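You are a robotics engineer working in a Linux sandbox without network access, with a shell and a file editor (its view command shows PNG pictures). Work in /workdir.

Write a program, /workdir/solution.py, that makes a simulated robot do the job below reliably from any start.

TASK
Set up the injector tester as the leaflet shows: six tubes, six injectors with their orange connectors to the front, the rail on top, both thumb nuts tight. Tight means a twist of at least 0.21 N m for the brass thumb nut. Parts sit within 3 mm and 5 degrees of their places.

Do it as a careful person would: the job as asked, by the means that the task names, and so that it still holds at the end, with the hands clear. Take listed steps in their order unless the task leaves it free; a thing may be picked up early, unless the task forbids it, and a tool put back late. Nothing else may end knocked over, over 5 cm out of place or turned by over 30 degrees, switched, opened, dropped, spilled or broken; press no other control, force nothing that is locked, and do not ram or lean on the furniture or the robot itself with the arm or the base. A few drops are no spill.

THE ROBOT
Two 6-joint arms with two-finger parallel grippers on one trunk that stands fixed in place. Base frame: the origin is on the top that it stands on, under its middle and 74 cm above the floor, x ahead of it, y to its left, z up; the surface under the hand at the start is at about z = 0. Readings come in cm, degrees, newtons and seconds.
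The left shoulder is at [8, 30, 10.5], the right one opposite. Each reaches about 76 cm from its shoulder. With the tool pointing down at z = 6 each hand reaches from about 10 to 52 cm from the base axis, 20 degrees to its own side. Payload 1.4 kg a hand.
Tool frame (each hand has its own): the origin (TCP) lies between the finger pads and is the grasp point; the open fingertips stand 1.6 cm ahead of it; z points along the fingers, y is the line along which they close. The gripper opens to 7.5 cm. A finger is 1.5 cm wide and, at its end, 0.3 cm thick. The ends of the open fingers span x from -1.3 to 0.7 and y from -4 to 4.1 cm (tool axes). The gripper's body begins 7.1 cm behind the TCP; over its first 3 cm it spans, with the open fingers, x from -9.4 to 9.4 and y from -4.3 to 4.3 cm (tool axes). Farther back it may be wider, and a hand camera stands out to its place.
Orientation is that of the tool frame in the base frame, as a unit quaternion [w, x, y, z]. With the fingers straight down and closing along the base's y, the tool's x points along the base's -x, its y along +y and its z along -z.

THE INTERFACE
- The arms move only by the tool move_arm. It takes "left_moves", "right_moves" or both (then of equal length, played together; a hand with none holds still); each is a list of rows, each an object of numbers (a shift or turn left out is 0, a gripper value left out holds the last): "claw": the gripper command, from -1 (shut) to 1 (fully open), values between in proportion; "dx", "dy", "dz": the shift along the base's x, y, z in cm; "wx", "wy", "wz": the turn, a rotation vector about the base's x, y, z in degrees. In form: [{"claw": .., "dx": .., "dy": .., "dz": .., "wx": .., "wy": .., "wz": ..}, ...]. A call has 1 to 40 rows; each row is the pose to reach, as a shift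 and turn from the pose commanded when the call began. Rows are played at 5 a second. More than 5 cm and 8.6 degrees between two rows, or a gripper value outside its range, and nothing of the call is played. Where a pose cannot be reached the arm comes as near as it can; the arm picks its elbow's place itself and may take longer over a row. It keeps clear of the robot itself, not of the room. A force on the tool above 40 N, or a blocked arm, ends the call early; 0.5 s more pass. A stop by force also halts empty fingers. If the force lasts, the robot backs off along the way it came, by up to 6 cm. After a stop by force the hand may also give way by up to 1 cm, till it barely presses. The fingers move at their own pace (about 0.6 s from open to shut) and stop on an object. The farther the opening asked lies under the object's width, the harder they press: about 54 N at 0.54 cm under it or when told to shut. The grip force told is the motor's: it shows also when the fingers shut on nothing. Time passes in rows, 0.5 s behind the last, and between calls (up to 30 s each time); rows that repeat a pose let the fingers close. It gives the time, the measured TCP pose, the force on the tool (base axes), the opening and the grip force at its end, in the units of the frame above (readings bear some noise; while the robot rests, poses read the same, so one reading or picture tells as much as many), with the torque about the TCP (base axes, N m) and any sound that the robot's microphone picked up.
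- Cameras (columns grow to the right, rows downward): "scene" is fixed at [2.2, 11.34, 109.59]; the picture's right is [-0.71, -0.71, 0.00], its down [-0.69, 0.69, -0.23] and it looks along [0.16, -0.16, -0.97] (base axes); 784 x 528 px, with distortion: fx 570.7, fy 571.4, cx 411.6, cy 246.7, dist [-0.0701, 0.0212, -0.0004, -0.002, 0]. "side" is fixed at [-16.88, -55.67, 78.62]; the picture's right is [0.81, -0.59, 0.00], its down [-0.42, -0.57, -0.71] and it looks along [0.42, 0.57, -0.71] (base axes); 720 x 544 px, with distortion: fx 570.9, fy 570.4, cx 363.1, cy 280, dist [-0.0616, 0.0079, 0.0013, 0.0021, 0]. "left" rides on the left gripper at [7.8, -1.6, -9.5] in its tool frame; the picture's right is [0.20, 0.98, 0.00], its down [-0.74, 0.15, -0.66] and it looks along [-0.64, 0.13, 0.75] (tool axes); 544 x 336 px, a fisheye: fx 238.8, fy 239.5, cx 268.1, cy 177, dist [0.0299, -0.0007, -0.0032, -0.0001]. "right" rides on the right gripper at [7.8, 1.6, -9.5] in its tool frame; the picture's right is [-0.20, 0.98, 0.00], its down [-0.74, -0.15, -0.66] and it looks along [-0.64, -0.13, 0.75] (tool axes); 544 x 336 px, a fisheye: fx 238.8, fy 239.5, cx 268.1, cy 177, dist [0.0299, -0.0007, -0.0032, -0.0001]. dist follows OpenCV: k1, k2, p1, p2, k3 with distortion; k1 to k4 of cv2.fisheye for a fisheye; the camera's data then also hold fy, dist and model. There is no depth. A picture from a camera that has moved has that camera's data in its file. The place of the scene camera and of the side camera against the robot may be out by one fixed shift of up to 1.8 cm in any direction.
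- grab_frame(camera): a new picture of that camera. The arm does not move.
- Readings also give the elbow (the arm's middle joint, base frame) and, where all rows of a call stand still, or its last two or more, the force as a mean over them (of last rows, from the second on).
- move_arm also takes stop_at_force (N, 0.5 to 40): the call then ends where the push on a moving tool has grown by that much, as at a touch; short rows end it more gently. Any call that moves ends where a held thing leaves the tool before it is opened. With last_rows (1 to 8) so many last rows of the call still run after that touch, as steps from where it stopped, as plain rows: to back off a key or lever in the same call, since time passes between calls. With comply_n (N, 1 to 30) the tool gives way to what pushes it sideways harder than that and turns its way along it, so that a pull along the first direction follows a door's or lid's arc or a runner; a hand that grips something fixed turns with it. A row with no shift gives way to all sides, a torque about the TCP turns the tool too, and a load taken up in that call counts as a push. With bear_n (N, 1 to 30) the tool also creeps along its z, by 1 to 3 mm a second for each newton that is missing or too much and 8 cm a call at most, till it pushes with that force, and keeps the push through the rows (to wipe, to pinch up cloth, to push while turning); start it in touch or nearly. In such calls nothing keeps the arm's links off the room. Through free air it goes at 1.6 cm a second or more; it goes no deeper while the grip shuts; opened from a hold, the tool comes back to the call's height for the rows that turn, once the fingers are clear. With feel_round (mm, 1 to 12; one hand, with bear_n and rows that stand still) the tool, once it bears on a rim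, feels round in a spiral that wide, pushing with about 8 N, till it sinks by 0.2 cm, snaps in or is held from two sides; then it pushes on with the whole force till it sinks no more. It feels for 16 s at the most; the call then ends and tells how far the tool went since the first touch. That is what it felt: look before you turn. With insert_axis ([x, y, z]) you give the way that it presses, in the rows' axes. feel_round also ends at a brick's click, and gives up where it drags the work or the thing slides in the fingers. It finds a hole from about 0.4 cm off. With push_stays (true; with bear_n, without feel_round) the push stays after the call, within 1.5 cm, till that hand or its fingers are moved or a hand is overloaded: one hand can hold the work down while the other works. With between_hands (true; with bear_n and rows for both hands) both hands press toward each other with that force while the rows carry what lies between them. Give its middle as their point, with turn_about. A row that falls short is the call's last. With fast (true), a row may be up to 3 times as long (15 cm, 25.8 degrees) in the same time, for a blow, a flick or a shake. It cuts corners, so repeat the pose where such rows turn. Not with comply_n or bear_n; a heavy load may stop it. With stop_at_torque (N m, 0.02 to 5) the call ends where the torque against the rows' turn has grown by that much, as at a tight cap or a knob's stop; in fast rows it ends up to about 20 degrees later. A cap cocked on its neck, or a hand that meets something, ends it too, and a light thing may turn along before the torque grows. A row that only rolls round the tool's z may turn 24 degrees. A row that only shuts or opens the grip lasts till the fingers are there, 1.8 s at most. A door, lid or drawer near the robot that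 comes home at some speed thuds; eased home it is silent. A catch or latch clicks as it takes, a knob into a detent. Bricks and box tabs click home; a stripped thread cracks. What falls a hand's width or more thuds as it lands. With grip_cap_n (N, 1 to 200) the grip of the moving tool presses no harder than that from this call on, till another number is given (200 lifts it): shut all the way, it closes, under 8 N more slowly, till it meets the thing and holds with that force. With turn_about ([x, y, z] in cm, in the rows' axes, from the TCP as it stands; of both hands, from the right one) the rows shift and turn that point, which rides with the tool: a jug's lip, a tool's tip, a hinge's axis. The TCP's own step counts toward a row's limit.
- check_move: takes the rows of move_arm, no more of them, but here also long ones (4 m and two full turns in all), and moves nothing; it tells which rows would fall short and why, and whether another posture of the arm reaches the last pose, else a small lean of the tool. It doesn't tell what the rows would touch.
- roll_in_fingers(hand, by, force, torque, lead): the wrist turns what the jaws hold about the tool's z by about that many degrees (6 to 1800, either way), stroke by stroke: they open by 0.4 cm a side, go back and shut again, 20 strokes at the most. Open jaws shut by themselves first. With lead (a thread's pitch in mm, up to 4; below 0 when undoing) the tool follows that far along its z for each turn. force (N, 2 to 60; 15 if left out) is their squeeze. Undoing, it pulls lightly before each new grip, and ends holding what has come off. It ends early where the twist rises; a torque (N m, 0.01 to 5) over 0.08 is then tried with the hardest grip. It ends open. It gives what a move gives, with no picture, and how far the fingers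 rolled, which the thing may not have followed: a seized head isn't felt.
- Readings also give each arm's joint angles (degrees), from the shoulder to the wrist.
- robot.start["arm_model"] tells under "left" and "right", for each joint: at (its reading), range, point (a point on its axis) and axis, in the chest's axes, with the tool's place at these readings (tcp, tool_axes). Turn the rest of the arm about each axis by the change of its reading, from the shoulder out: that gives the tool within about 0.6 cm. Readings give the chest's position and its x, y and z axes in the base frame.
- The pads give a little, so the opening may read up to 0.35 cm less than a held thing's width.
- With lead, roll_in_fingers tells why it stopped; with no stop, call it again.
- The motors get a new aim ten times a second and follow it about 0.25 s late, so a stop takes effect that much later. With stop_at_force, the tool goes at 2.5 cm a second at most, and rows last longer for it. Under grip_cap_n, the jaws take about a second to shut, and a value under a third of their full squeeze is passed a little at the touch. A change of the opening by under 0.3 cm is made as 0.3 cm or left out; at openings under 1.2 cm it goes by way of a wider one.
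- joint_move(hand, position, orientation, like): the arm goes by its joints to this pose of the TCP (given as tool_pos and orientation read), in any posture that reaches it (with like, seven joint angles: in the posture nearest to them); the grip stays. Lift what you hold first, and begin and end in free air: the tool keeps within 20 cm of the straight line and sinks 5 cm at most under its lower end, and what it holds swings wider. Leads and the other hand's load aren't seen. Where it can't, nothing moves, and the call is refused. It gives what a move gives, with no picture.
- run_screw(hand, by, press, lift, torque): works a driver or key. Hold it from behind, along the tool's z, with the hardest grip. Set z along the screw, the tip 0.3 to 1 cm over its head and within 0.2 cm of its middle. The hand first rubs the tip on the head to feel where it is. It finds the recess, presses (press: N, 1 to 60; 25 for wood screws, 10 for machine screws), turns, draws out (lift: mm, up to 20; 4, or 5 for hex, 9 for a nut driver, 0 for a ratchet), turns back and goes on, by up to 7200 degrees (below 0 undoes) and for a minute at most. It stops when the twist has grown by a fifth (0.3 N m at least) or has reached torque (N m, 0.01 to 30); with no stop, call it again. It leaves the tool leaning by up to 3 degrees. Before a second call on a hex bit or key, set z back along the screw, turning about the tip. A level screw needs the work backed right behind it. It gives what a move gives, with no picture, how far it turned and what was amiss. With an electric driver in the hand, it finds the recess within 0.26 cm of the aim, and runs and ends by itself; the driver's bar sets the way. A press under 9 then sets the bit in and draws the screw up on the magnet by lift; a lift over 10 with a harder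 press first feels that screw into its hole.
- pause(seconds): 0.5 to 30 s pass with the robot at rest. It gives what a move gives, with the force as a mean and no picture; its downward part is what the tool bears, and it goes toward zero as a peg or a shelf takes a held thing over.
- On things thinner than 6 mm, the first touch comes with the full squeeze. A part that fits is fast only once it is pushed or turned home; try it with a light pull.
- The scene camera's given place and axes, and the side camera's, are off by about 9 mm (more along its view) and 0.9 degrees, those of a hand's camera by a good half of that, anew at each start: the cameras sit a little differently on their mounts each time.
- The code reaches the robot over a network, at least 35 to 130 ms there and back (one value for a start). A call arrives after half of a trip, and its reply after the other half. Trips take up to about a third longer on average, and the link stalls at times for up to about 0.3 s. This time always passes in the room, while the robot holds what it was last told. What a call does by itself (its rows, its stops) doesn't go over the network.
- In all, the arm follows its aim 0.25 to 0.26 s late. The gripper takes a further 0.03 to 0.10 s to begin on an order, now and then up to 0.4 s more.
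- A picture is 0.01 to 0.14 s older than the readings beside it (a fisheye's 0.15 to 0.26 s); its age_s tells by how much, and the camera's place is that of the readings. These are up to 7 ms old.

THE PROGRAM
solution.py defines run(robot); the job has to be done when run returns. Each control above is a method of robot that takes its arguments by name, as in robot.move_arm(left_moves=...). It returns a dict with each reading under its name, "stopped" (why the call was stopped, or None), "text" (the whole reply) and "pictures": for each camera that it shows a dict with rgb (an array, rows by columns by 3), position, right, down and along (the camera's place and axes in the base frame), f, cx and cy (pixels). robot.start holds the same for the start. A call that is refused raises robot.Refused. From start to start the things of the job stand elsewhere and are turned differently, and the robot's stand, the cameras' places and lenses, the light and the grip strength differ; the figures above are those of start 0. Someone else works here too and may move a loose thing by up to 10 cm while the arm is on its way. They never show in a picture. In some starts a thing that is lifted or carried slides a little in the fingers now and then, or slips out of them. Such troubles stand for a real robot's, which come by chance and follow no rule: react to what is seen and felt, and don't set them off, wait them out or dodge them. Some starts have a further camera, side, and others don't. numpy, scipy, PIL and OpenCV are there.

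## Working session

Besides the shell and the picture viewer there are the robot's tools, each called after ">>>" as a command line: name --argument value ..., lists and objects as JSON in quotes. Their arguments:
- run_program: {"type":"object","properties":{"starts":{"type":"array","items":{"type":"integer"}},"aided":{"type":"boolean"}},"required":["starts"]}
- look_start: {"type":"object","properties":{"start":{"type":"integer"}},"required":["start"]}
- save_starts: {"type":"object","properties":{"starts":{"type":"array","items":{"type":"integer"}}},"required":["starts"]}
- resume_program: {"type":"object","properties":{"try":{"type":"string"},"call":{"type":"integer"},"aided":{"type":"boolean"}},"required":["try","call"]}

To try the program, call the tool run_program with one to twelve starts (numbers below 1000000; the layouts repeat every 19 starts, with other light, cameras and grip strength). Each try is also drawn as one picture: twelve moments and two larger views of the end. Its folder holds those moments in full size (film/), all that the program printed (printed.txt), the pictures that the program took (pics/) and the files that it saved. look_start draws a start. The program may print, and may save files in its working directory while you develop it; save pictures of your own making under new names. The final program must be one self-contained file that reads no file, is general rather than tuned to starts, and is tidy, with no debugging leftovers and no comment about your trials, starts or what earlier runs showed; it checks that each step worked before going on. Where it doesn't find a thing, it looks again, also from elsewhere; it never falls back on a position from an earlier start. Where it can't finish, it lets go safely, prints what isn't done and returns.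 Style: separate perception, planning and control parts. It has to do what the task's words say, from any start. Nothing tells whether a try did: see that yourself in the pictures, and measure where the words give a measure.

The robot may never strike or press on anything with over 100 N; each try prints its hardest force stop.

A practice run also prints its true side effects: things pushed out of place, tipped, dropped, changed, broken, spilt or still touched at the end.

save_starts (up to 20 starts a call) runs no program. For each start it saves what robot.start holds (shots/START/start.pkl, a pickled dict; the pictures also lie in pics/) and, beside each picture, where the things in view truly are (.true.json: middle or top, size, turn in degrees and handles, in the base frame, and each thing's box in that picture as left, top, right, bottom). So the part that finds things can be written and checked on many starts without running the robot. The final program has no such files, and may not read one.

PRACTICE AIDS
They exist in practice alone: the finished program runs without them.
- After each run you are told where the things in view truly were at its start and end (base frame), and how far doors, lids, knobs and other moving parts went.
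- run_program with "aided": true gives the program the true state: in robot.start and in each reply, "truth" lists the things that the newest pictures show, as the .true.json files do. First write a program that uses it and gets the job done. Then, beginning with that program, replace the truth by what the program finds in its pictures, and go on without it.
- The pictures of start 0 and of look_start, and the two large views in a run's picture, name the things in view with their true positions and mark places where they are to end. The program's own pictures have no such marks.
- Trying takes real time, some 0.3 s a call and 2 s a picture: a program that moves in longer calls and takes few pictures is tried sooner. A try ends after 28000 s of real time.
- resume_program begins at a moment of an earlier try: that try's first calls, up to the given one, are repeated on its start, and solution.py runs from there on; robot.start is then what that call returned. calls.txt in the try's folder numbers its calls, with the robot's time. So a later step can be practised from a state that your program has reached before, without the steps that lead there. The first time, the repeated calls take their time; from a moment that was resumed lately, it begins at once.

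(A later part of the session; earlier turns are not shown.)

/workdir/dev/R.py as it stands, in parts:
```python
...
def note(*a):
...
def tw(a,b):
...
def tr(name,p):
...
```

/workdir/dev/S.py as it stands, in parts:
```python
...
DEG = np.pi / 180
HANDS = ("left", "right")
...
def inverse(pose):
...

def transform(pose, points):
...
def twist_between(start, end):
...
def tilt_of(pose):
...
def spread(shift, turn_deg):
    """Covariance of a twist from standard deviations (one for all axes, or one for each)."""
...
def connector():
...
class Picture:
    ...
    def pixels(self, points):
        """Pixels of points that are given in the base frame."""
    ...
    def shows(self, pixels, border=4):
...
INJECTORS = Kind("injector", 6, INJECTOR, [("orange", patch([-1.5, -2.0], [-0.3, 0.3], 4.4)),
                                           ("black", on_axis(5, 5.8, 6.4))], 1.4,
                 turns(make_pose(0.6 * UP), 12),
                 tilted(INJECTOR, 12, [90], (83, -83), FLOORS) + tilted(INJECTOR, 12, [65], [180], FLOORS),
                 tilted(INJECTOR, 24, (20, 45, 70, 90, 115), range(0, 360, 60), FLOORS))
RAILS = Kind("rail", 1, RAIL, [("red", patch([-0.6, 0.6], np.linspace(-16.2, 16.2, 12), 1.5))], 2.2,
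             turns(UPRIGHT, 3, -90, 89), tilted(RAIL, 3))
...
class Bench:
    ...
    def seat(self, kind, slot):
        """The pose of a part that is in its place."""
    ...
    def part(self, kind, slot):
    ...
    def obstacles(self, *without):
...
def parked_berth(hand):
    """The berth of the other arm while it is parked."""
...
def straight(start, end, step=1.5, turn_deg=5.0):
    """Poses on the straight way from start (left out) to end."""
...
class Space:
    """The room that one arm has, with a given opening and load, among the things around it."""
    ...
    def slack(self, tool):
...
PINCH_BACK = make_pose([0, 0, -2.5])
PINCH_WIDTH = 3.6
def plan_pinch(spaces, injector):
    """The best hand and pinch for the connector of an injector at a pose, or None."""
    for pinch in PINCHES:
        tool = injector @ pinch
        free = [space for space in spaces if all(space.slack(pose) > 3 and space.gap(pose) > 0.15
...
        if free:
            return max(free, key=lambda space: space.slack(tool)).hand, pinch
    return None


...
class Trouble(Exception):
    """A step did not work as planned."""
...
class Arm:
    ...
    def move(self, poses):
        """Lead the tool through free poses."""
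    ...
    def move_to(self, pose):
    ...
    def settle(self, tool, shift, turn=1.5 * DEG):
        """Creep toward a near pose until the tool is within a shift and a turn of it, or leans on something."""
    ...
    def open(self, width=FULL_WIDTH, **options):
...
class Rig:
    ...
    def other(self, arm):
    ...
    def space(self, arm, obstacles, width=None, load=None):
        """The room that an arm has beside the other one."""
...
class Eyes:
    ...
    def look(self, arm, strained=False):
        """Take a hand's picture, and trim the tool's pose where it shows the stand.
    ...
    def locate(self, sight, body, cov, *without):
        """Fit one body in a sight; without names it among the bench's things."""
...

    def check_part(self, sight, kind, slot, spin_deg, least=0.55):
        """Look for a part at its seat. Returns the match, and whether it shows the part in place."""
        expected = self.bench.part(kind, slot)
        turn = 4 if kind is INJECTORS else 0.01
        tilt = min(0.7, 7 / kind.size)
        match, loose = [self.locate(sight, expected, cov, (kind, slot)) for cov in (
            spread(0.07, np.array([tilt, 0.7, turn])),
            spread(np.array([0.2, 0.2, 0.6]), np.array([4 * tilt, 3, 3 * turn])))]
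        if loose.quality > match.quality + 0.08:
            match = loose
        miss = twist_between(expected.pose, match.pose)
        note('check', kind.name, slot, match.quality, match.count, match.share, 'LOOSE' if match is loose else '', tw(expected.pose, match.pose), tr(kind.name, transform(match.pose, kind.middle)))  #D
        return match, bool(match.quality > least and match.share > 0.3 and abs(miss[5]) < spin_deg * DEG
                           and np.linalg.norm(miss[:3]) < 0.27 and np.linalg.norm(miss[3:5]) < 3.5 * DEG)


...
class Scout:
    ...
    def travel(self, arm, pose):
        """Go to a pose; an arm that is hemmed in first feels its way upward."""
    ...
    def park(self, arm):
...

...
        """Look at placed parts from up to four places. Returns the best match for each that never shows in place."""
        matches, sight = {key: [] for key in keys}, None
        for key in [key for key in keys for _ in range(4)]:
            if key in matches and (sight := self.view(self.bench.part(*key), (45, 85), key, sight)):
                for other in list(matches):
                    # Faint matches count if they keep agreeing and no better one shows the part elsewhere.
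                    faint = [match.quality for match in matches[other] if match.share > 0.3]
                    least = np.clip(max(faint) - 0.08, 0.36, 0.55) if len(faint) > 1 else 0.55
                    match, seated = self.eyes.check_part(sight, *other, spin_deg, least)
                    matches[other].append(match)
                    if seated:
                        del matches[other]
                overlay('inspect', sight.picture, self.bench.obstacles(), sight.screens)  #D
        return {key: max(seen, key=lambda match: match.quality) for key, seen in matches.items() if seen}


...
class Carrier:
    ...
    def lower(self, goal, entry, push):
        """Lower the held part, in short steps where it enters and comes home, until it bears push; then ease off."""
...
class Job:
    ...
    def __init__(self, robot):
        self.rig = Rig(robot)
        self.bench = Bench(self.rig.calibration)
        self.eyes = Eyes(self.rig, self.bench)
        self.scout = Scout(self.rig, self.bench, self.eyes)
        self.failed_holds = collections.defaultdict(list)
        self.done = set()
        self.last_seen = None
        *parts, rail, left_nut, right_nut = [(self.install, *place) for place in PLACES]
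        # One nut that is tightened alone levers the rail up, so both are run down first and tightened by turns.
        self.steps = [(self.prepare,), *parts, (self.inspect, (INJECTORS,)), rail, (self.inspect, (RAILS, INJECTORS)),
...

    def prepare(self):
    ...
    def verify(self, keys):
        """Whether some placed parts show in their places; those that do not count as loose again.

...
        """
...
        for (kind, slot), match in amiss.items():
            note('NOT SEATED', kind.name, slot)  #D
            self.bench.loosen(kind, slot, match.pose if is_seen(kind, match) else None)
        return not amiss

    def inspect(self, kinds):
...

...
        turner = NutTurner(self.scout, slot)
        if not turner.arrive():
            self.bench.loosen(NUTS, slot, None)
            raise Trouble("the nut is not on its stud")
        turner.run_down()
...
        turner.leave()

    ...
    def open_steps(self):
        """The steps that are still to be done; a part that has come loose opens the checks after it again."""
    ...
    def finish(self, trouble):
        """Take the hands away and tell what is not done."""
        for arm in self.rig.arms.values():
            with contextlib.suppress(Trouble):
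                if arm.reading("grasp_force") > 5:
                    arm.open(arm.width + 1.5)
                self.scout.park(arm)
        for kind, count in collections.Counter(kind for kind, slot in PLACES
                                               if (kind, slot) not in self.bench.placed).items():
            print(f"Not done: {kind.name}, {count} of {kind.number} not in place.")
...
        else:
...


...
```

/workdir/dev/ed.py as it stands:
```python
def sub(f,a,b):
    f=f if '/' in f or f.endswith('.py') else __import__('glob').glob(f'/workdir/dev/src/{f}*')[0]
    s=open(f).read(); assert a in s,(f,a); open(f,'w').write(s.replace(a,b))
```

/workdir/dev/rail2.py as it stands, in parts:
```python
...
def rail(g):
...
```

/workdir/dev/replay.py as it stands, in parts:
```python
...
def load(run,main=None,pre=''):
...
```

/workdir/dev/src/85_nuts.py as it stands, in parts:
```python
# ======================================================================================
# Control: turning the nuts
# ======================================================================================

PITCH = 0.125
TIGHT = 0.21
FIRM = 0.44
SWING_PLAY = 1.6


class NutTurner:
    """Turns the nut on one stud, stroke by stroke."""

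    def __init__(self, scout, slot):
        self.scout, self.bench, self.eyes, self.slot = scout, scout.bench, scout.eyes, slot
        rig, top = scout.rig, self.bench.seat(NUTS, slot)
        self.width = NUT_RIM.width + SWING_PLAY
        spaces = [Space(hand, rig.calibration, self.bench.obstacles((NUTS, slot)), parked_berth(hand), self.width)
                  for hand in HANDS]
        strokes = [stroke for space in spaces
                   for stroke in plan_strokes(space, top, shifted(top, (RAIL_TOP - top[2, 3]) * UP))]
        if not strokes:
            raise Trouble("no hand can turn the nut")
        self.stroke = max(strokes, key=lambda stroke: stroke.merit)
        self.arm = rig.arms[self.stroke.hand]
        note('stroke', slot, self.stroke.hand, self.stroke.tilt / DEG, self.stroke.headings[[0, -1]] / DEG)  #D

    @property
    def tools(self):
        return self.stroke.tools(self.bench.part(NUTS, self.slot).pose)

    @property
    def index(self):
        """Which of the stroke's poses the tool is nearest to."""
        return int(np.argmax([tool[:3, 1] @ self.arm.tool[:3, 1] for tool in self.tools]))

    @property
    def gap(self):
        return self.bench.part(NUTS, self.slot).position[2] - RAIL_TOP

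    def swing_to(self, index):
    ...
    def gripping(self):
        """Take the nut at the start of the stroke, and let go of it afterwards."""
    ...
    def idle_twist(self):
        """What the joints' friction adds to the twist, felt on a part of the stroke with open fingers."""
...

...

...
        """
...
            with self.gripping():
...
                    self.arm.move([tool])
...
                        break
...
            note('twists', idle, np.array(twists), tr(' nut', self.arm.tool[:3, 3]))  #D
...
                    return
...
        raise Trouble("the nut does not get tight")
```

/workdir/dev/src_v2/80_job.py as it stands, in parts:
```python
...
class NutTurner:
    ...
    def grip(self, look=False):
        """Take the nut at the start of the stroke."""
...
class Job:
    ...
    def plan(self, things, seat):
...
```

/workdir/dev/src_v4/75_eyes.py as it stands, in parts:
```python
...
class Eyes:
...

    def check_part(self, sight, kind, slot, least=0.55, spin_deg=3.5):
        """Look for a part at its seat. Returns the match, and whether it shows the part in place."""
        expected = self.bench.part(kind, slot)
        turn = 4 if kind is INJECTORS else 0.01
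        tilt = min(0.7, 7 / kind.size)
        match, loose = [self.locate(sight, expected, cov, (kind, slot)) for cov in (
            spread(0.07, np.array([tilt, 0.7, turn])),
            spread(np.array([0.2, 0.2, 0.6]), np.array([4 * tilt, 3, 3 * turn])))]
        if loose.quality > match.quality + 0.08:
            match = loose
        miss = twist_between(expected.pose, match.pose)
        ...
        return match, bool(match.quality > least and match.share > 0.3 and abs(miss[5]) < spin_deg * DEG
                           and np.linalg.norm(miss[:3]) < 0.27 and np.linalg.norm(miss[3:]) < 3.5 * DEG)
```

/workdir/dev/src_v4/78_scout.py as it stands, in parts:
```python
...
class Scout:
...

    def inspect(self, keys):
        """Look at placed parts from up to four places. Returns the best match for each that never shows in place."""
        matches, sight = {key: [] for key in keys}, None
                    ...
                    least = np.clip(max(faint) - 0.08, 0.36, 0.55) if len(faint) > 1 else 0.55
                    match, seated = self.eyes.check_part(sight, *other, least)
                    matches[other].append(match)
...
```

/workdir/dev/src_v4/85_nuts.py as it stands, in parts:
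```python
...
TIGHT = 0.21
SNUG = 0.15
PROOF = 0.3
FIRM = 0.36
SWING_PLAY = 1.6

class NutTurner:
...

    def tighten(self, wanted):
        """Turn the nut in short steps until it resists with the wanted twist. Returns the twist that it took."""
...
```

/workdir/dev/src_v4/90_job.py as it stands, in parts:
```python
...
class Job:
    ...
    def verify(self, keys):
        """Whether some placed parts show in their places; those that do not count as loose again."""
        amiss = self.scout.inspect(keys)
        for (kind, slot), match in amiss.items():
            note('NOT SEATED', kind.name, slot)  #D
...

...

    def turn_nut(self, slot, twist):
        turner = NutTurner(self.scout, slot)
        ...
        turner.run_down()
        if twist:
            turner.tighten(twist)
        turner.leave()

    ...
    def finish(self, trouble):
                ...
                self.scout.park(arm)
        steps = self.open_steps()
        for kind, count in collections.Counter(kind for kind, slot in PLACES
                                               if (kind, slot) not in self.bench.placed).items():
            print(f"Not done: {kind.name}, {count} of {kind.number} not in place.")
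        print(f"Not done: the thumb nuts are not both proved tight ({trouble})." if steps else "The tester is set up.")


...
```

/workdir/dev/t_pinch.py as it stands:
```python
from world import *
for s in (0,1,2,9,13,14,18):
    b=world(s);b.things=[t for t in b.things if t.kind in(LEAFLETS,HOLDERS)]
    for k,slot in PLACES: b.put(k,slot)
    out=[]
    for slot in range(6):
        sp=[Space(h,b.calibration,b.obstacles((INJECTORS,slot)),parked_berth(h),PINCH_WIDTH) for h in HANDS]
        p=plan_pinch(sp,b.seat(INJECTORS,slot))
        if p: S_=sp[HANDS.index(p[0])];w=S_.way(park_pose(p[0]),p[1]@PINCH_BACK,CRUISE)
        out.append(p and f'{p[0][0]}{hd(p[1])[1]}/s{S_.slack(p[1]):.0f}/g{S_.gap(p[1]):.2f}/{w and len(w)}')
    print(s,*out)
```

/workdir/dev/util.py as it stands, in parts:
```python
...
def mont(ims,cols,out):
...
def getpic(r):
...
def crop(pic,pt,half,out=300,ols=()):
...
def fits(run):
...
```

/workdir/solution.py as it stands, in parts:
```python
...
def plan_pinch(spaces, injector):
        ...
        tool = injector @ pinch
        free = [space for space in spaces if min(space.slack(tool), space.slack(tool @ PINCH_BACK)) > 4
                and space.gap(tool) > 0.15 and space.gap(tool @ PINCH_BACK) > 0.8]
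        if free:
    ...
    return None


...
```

```bash
cd /workdir/dev; python3 - <<'EOF'
import pickle
print('crack in text:',any('crack' in r['text'].lower() for _,_,r,_ in pickle.load(open('../runs/020_start4/log.pkl','rb'))))
from ed import sub
s=open('src/85_nuts.py').read();a=s.index('    def tighten(self, wanted):')
open('src/85_nuts.py','w').write(s[:a].replace('''SNUG = 0.15
PROOF = 0.3
FIRM = 0.36
''','''FIRM = 0.44
''')+'''    def tighten(self):
        """Turn the nut in short steps until it resists firmly right after a new grip.

        Late in a stroke the strain in the wrist adds to the twist, so only the first steps count as proof.
        Weak fingers slip before the twist is firm; so less will do each time that it is well over tight.
        """
        idle, wanted = self.idle_twist(), FIRM
        for _ in range(14):
            twists = [0.0]
            with self.gripping():
                for tool in self.tools[2::2]:
                    self.arm.move([tool])
                    twists.append(self.arm.twist - idle)
                    if sorted(twists)[-2] > FIRM:
                        break
            proved = sorted(twists[:5])[-2]
            note('twists', idle, np.array(twists), tr(' nut', self.arm.tool[:3, 3]))  #D
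            if proved > 1.3 * TIGHT:
                if proved > wanted:
                    return
                wanted -= 0.03
        raise Trouble("the nut does not get tight")


''')
open('src/87_square.py','w').write('''# ======================================================================================
# Control: squaring the connectors
# ======================================================================================

CONNECTOR_WIDTH = 1.4


def looks_square(eyes, arm, slot):
    """Whether a hand's camera shows that a placed injector has its connector straight to the front."""
    sight, injector = eyes.look(arm), eyes.bench.part(INJECTORS, slot)
    match = eyes.locate(sight, injector, spread(0.05, np.array([0.5, 0.5, 10])), (INJECTORS, slot))
    note('SPIN', slot, tw(injector.pose, match.pose)[5], match.quality, 'true', (tr('injector', injector.position + [-.7, 0, 3.4]) or [0, 0])[1] + 90)  #D
    return match.quality > 0.5 and abs(twist_between(injector.pose, match.pose)[5]) < 1.8 * DEG


def square_connector(scout, slot):
    """An injector may turn under the rail. If it has, pinch its connector: the flat pads set it straight."""
    rig, bench = scout.rig, scout.bench
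    spaces = [Space(hand, rig.calibration, bench.obstacles((INJECTORS, slot)), parked_berth(hand), PINCH_WIDTH)
              for hand in HANDS]
    if not (plan := plan_pinch(spaces, bench.seat(INJECTORS, slot))):
        if scout.inspect([(INJECTORS, slot)]):
            print(f"Not done: injector {slot + 1} seems turned, and no hand reaches its connector.")
        return
    arm, pinch = rig.arms[plan[0]], plan[1]
    scout.park(rig.other(arm))
    scout.travel(arm, bench.seat(INJECTORS, slot) @ pinch @ PINCH_BACK)
    arm.open(PINCH_WIDTH)
    for _ in range(3):
        if looks_square(scout.eyes, arm, slot):
            return
        tool = bench.seat(INJECTORS, slot) @ pinch
        arm.move_to(tool)
        arm.settle(tool, 0.07)
        arm.open(0)
        felt = abs(arm.width - CONNECTOR_WIDTH) < 0.15
        note('SHUT', arm.width, arm.force, tw(tool, arm.tool), tilt_of(pinch) / DEG)  #D
        arm.open(PINCH_WIDTH)
        arm.move_to(tool @ PINCH_BACK)
    if not felt:
        raise Trouble("a connector does not come square")


''')
sub('62','''min(space.slack(tool), space.slack(tool @ PINCH_BACK)) > 4
                and space.gap(tool) > 0.15 and space.gap(tool @ PINCH_BACK) > 0.8]''','''all(space.slack(pose) > 3 and space.gap(pose) > 0.15
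                                                 for pose in (tool, tool @ PINCH_BACK))]''')
sub('75','np.linalg.norm(miss[3:]) < 3.5 * DEG)','np.linalg.norm(miss[3:5]) < 3.5 * DEG)')
sub('78','def inspect(self, keys):','def inspect(self, keys, spin_deg=3.5):')
sub('78','self.eyes.check_part(sight, *other, least)','self.eyes.check_part(sight, *other, spin_deg, least)')
sub('75','kind, slot, least=0.55, spin_deg=3.5):','kind, slot, spin_deg, least=0.55):')
sub('90','''        self.steps = [(self.prepare,), *parts, (self.inspect, (INJECTORS,)), rail, (self.inspect, (RAILS, INJECTORS)),
                      left_nut, (self.turn_nut, 0, 0.0), right_nut, (self.turn_nut, 1, SNUG),
                      (self.turn_nut, 0, FIRM), (self.turn_nut, 1, FIRM), (self.turn_nut, 0, PROOF)]
''','''        self.steps = [(self.prepare,), *parts, (self.inspect, (INJECTORS,)), rail, (self.inspect, (RAILS, INJECTORS)),
                      left_nut, (self.turn_nut, 0, "run down"), right_nut,
                      (self.turn_nut, 1, "tighten"), (self.turn_nut, 0, "tighten"),
                      *[(square_connector, self.scout, slot) for slot in range(INJECTORS.number)],
                      (self.turn_nut, 1, "prove"), (self.turn_nut, 0, "prove")]
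''')
sub('90','def turn_nut(self, slot, twist):','def turn_nut(self, slot, stage):')
sub('90','''        if twist:
            turner.tighten(twist)
''','''        if stage != "run down":
            turner.tighten()
''')
sub('90','''        """Whether some placed parts show in their places; those that do not count as loose again."""
        amiss = self.scout.inspect(keys)
''','''        """Whether some placed parts show in their places; those that do not count as loose again.

        Injectors that have turned under the rail are left to be squared.
        """
        amiss = self.scout.inspect(keys, 20 if (RAILS, 0) in self.bench.placed else 3.5)
''')
sub('90','''        print(f"Not done: the thumb nuts are not both proved tight ({trouble})." if steps else "The tester is set up.")
''','''        if self.open_steps():
            print(f"Not done: the connectors and the thumb nuts have not passed their last check ({trouble}).")
        else:
            print("All steps are carried out.")
''')
sub('90','''        steps = self.open_steps()
        for kind, count''','''        for kind, count''')
EOF
./mk.sh; python3 t_pinch.py | grep -E '^(13|18)'
```

```text
crack in text: False
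13 l60/s-27/g-9.00/None r52/s-18/g-9.00/None l45/s-12/g-9.00/None r60/s-27/g-9.00/None r60/s-27/g-9.00/None r52/s-18/g-9.00/None
18 l60/s-27/g-9.00/None None None l45/s-12/g-9.00/None l67/s-34/g-9.00/None l75/s-44/g-9.00/None
```

```bash
cd /workdir/dev; for s in 40 42 56; do grep -E 'examine inj' ../runs/022_start$s/notes.txt | tail -1 | sed 's/.*\] \[\(.*\] (\)/[\1/; s/  */ /g' | cut -c1-150; done; python3 - <<'EOF'
from util import *
ims=[]
for s,pt in((40,[24.7,-29.7,1.8]),(42,[26.4,-25.7,1.9]),(56,[20.6,-14.4,1.8])):
    L=pickle.load(open(f'../runs/022_start{s}/log.pkl','rb'));F=pickle.load(open(f'../runs/022_start{s}/fits.pkl','rb'));V={}
    for f in F:
        if f['call']>440 and f['bodies'][0][0]=='INJECTOR': V[f['call']]=f
    C=[]
    for c,f in V.items():
        P=getpic(L[c][2]);P.pose=f['pose'];P.colours=P.raw*np.float32(f['gain'])
        if P.shows(P.pixels(np.array(pt)),50) and transform(inverse(P.pose),pt)[2]>0: C.append((np.linalg.norm(pt-P.pose[:3,3]),c,P))
    C.sort(key=lambda x:x[0]);ims+=[crop(x[2],np.array(pt),6,170) for x in C[:2]];print([x[1] for x in C[:4]],[t['tilt'] for t in L[C[0][1]][2]['truth'] if abs(t['centre'][2]-1.85)<.1])
mont(ims,6,'../v/y1.png')
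EOF
```

```text
[ 27.69 -30.66 3.04 42.5 98.16] ([24.7, -29.7, 1.8], -105.0, 98, [-0.4, 4.0])
[ 26.09 -29.54 1.81 -168.54 99.51] ([26.4, -25.7, 1.9], -118.0, 121, [-1.3, 5.1])
[ 28.8 1.37 1.11 -22.21 0.05] ([20.6, -14.4, 1.8], -81.0, 112, [-1.1, 4.7])
[477, 489, 518, 566] [98]
[450, 453, 448, 665] [121]
[464, 462, 535, 537] [112]
```

View /workdir/v/y1.png

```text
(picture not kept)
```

```bash
cd /workdir; ls dev dev/src runs | head -120; wc -l dev/src/*.py
```

```text
dev:
R.py
S.py
ba0.py
ba1.py
base.py
cal2.py
cam.py
chk.py
chk2.py
chk3.py
crops.py
drift.py
drift2.py
drift3.py
e1.py
ed.py
final.sh
fing.pkl
fing.py
fing2.py
geo.py
hook.py
inj.pkl
inj2.py
k.py
kfit.py
kfit2.py
kin.py
kin0.py
lay.py
lib0.py
mk.sh
mont.py
nutlog.py
nutplot.py
nutseq.py
o1
o2
ortho.py
p0.py
p1.py
p10.py
p11.py
p12.py
p13.py
p14.py
p2.py
p3.py
p4.py
p5.py
p6.py
p7.py
p8.py
p9.py
probe.sh
rail2.py
raw.py
replay.py
show0.py
shp.py
src
src_v1
src_v2
src_v3
src_v4
st3.pkl
st3.py
st4.pkl
st4.py
stand1.pkl
stand1.py
stand2.pkl
stand2.py
stands.pkl
t0.py
t2.py
t3.py
t4.py
t_det.py
t_fall.py
t_lie.py
t_nut.py
t_pinch.py
t_plan.py
t_rail.py
t_stand.py
trk.py
util.py
world.py
yawlog.py
yawm.py
z1.py
z2.py

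dev/src:
00_head.py
10_kin.py
20_solid.py
25_models.py
26_things.py
30_picture.py
40_fit.py
50_calib.py
55_survey.py
57_bench.py
60_space.py
62_grasp.py
64_plan.py
70_arm.py
75_eyes.py
78_scout.py
80_carry.py
85_nuts.py
87_square.py
90_job.py

runs:
002_start0
003_start0
   104 dev/src/00_head.py
    74 dev/src/10_kin.py
   169 dev/src/20_solid.py
    43 dev/src/25_models.py
    37 dev/src/26_things.py
   109 dev/src/30_picture.py
   158 dev/src/40_fit.py
   110 dev/src/50_calib.py
   165 dev/src/55_survey.py
   146 dev/src/57_bench.py
   149 dev/src/60_space.py
   161 dev/src/62_grasp.py
   152 dev/src/64_plan.py
   171 dev/src/70_arm.py
   205 dev/src/75_eyes.py
   142 dev/src/78_scout.py
   185 dev/src/80_carry.py
   143 dev/src/85_nuts.py
    43 dev/src/87_square.py
   208 dev/src/90_job.py
  2674 total
```

```bash
cd /workdir/dev; cat src/90_job.py; cat src/87_square.py
```

```text
# ======================================================================================
# Control: the job
# ======================================================================================

# The outer places come first, while there is room for the hand beside them.
PLACES = [*[(kind, slot) for kind in (TUBES, INJECTORS) for slot in (0, 5, 1, 4, 2, 3)],
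          (RAILS, 0), (NUTS, 0), (NUTS, 1)]
TRIES_PER_STEP = 10


class Job:
    """The steps of the job in their order, and what is done when one of them fails."""

    def __init__(self, robot):
        self.rig = Rig(robot)
        self.bench = Bench(self.rig.calibration)
        self.eyes = Eyes(self.rig, self.bench)
        self.scout = Scout(self.rig, self.bench, self.eyes)
        self.failed_holds = collections.defaultdict(list)
        self.done = set()
        self.last_seen = None
        *parts, rail, left_nut, right_nut = [(self.install, *place) for place in PLACES]
        # One nut that is tightened alone levers the rail up, so both are run down first and tightened by turns.
        self.steps = [(self.prepare,), *parts, (self.inspect, (INJECTORS,)), rail, (self.inspect, (RAILS, INJECTORS)),
                      left_nut, (self.turn_nut, 0, "run down"), right_nut,
                      (self.turn_nut, 1, "tighten"), (self.turn_nut, 0, "tighten"),
                      *[(square_connector, self.scout, slot) for slot in range(INJECTORS.number)],
                      (self.turn_nut, 1, "prove"), (self.turn_nut, 0, "prove")]

    def prepare(self):
        """Clear the scene camera's view, find the things and calibrate the arms."""
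        arms = list(self.rig.arms.values())
        for arm in arms:
            found = self.eyes.find_mount(arm)
            self.fly(arm, park_pose(arm.hand))
            if not found:
                self.eyes.find_mount(arm)
        if not (self.eyes.find_stand() or any(self.seek_stand(arm) for arm in arms)):
            raise Trouble("the stand is not to be seen")
        self.survey_anew()
        for arm in reversed(arms):
            self.scout.calibrate(arm)
            self.scout.park(arm)
        self.survey_anew()
        self.scout.settle_doubts()
        self.scout.search(self.bench.stand.position)

    def fly(self, arm, pose):
        """Go to a pose above everything, as long as it is not known where things are."""
        arm.move(self.rig.space(arm, []).way(arm.tool, pose, STUD_TOP + 3) or [])

    def seek_stand(self, arm):
        """Look for the stand with a hand's camera from high above the bench."""
        for heading in DEG * np.array([-45, 0]) * SIDE[arm.hand]:
            self.fly(arm, tool_pose(arm_base(arm.hand) + rot_z(heading) @ [36, 0, 17], heading, 30 * DEG))
            if found := self.eyes.find_stand(arm):
                break
        self.fly(arm, park_pose(arm.hand))
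        return found

    def survey_anew(self):
        """Take the loose things from the scene picture; they are believed unless there are too many of a kind."""
        self.bench.things.clear()
        self.eyes.survey(STANDING)
        for thing in self.bench.things:
            if len(self.bench.loose(thing.kind)) <= thing.kind.number:
                thing.trust = BELIEVED

    def transfer(self, things, targets, failed):
        """Move one of some things toward one of some stations. Returns the carrier's arm, the thing and its station."""
        plan = plan_transfer(self.bench, things, targets, failed[1:])
        if plan is None:
            for thing in things:
                thing.trust = DOUBTED
            raise Trouble(f"no hand can take the {things[0].kind.name} as it lies")
        note('== PLAN', plan.hold.kind.name, plan.hold.hand, 'grip', GRIPS[plan.hold.kind].index(plan.hold.grip), plan.cost, pz(plan.origin.part.pose), '->', pz(plan.target.part.pose), plan.pick.tool[:3, 2])  #D
        carrier = Carrier(self.scout, plan)
        try:
            return carrier.arm, carrier.run(), plan.target
        except Trouble:
            failed.append(plan.hold)
            raise
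        finally:
            self.last_seen = carrier.arm.tool[:3, 3]

    def install(self, kind, slot):
        """Take a loose part of a kind and put it in its place, or where it can be taken better."""
        bench = self.bench
        if kind in (TUBES, INJECTORS) and (RAILS, 0) in bench.placed:
            bench.loosen(RAILS, 0, bench.part(RAILS, 0).pose)
        if kind is not RAILS and (rails := bench.occupants(RAILS, bench.seat(RAILS, 0))):
            self.transfer(rails, resting_places(bench, RAILS), [])
            return
        if kind in bench.missing() and self.find_lost(kind, slot):
            return
        seat = Station(bench, kind, bench.seat(kind, slot), plays=(1.2, 0.7) if kind is INJECTORS else (0.7,))
        things = [thing for thing in bench.loose(kind) if bench.is_in_stand(thing.pose)] or bench.loose(kind)
        if not things:
            raise Trouble(f"no loose {kind.name} is to be found")
        arm, thing, station = self.transfer(things, [seat], self.failed_holds[kind, slot])
        if station is seat:
            bench.things.remove(thing)
            bench.put(kind, slot)
            self.check_placing(arm, kind, slot)
        else:
            thing.trust = DOUBTED
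            self.scout.settle_doubts()

    def check_placing(self, arm, kind, slot):
        """Check a part from the hand that has just let go of it, which sees best how an injector is turned."""
        sight = self.eyes.look(arm)
        overlay('placed', sight.picture, self.bench.obstacles(), sight.screens)  #D
        match, seated = self.eyes.check_part(sight, kind, slot, spin_deg=2.4)
        if not seated and kind is INJECTORS and match.quality > 0.8:
            self.bench.loosen(kind, slot, match.pose)
        elif seated or kind is RAILS or self.verify([(kind, slot)]):
            return
        raise Trouble(f"the {kind.name} does not sit right")

    def find_lost(self, kind, slot):
        """Search for a lost part. Returns whether it has fallen into its place."""
        origin = self.bench.stand.position if self.last_seen is None else self.last_seen
        if np.linalg.norm(origin[:2] - self.bench.seat(kind, slot)[:2, 3]) < 4:
            self.bench.put(kind, slot)
            if self.verify([(kind, slot)]):
                return True
        self.scout.search(origin)
        return False

    def verify(self, keys):
        """Whether some placed parts show in their places; those that do not count as loose again.

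        Injectors that have turned under the rail are left to be squared.
        """
        amiss = self.scout.inspect(keys, 20 if (RAILS, 0) in self.bench.placed else 3.5)
        for (kind, slot), match in amiss.items():
            note('NOT SEATED', kind.name, slot)  #D
            self.bench.loosen(kind, slot, match.pose if is_seen(kind, match) else None)
        return not amiss

    def inspect(self, kinds):
        if not self.verify([key for key in self.bench.placed if key[0] in kinds]):
            raise Trouble("a part does not sit right")

    def turn_nut(self, slot, stage):
        turner = NutTurner(self.scout, slot)
        if not turner.arrive():
            self.bench.loosen(NUTS, slot, None)
            raise Trouble("the nut is not on its stud")
        turner.run_down()
        if stage != "run down":
            turner.tighten()
        turner.leave()

    def take_stock(self):
        """After a trouble, find out how things stand."""
        for arm in sorted(self.rig.arms.values(), key=lambda arm: -arm.tool[2, 3]):
            self.scout.park(arm)
        self.eyes.survey(FALLEN)
        self.scout.settle_doubts()

    def open_steps(self):
        """The steps that are still to be done; a part that has come loose opens the checks after it again."""
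        steps = []
        for step in self.steps:
            if step[1:] not in self.bench.placed if step[0] == self.install else steps or step not in self.done:
                self.done.discard(step)
                steps.append(step)
        return steps

    def work(self):
        restore(self)  #D
        tries, trouble = collections.Counter(), None
        while (steps := self.open_steps()) and tries[steps[0]] < TRIES_PER_STEP:
            keep(self)  #D
            tries[steps[0]] += 1
            action, *arguments = steps[0]
            try:
                if trouble and action != self.prepare:
                    self.take_stock()
                trouble = None
                action(*arguments)
                self.done.add(steps[0])
            except Trouble as new_trouble:
                trouble = new_trouble
                note('TROUBLE', trouble, snd(self.rig.readings))  #D
        self.finish(trouble)

    def finish(self, trouble):
        """Take the hands away and tell what is not done."""
        for arm in self.rig.arms.values():
            with contextlib.suppress(Trouble):
                if arm.reading("grasp_force") > 5:
                    arm.open(arm.width + 1.5)
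                self.scout.park(arm)
        for kind, count in collections.Counter(kind for kind, slot in PLACES
                                               if (kind, slot) not in self.bench.placed).items():
            print(f"Not done: {kind.name}, {count} of {kind.number} not in place.")
        if self.open_steps():
            print(f"Not done: the connectors and the thumb nuts have not passed their last check ({trouble}).")
        else:
            print("All steps are carried out.")


def run(robot):
    Job(robot).work()


# ======================================================================================
# Control: squaring the connectors
# ======================================================================================

CONNECTOR_WIDTH = 1.4


def looks_square(eyes, arm, slot):
    """Whether a hand's camera shows that a placed injector has its connector straight to the front."""
    sight, injector = eyes.look(arm), eyes.bench.part(INJECTORS, slot)
    match = eyes.locate(sight, injector, spread(0.05, np.array([0.5, 0.5, 10])), (INJECTORS, slot))
    note('SPIN', slot, tw(injector.pose, match.pose)[5], match.quality, 'true', (tr('injector', injector.position + [-.7, 0, 3.4]) or [0, 0])[1] + 90)  #D
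    return match.quality > 0.5 and abs(twist_between(injector.pose, match.pose)[5]) < 1.8 * DEG


def square_connector(scout, slot):
    """An injector may turn under the rail. If it has, pinch its connector: the flat pads set it straight."""
    rig, bench = scout.rig, scout.bench
    spaces = [Space(hand, rig.calibration, bench.obstacles((INJECTORS, slot)), parked_berth(hand), PINCH_WIDTH)
              for hand in HANDS]
    if not (plan := plan_pinch(spaces, bench.seat(INJECTORS, slot))):
        if scout.inspect([(INJECTORS, slot)]):
            print(f"Not done: injector {slot + 1} seems turned, and no hand reaches its connector.")
        return
    arm, pinch = rig.arms[plan[0]], plan[1]
    scout.park(rig.other(arm))
    scout.travel(arm, bench.seat(INJECTORS, slot) @ pinch @ PINCH_BACK)
    arm.open(PINCH_WIDTH)
    for _ in range(3):
        if looks_square(scout.eyes, arm, slot):
            return
        tool = bench.seat(INJECTORS, slot) @ pinch
        arm.move_to(tool)
        arm.settle(tool, 0.07)
        arm.open(0)
        felt = abs(arm.width - CONNECTOR_WIDTH) < 0.15
        note('SHUT', arm.width, arm.force, tw(tool, arm.tool), tilt_of(pinch) / DEG)  #D
        arm.open(PINCH_WIDTH)
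        arm.move_to(tool @ PINCH_BACK)
    if not felt:
        raise Trouble("a connector does not come square")
```

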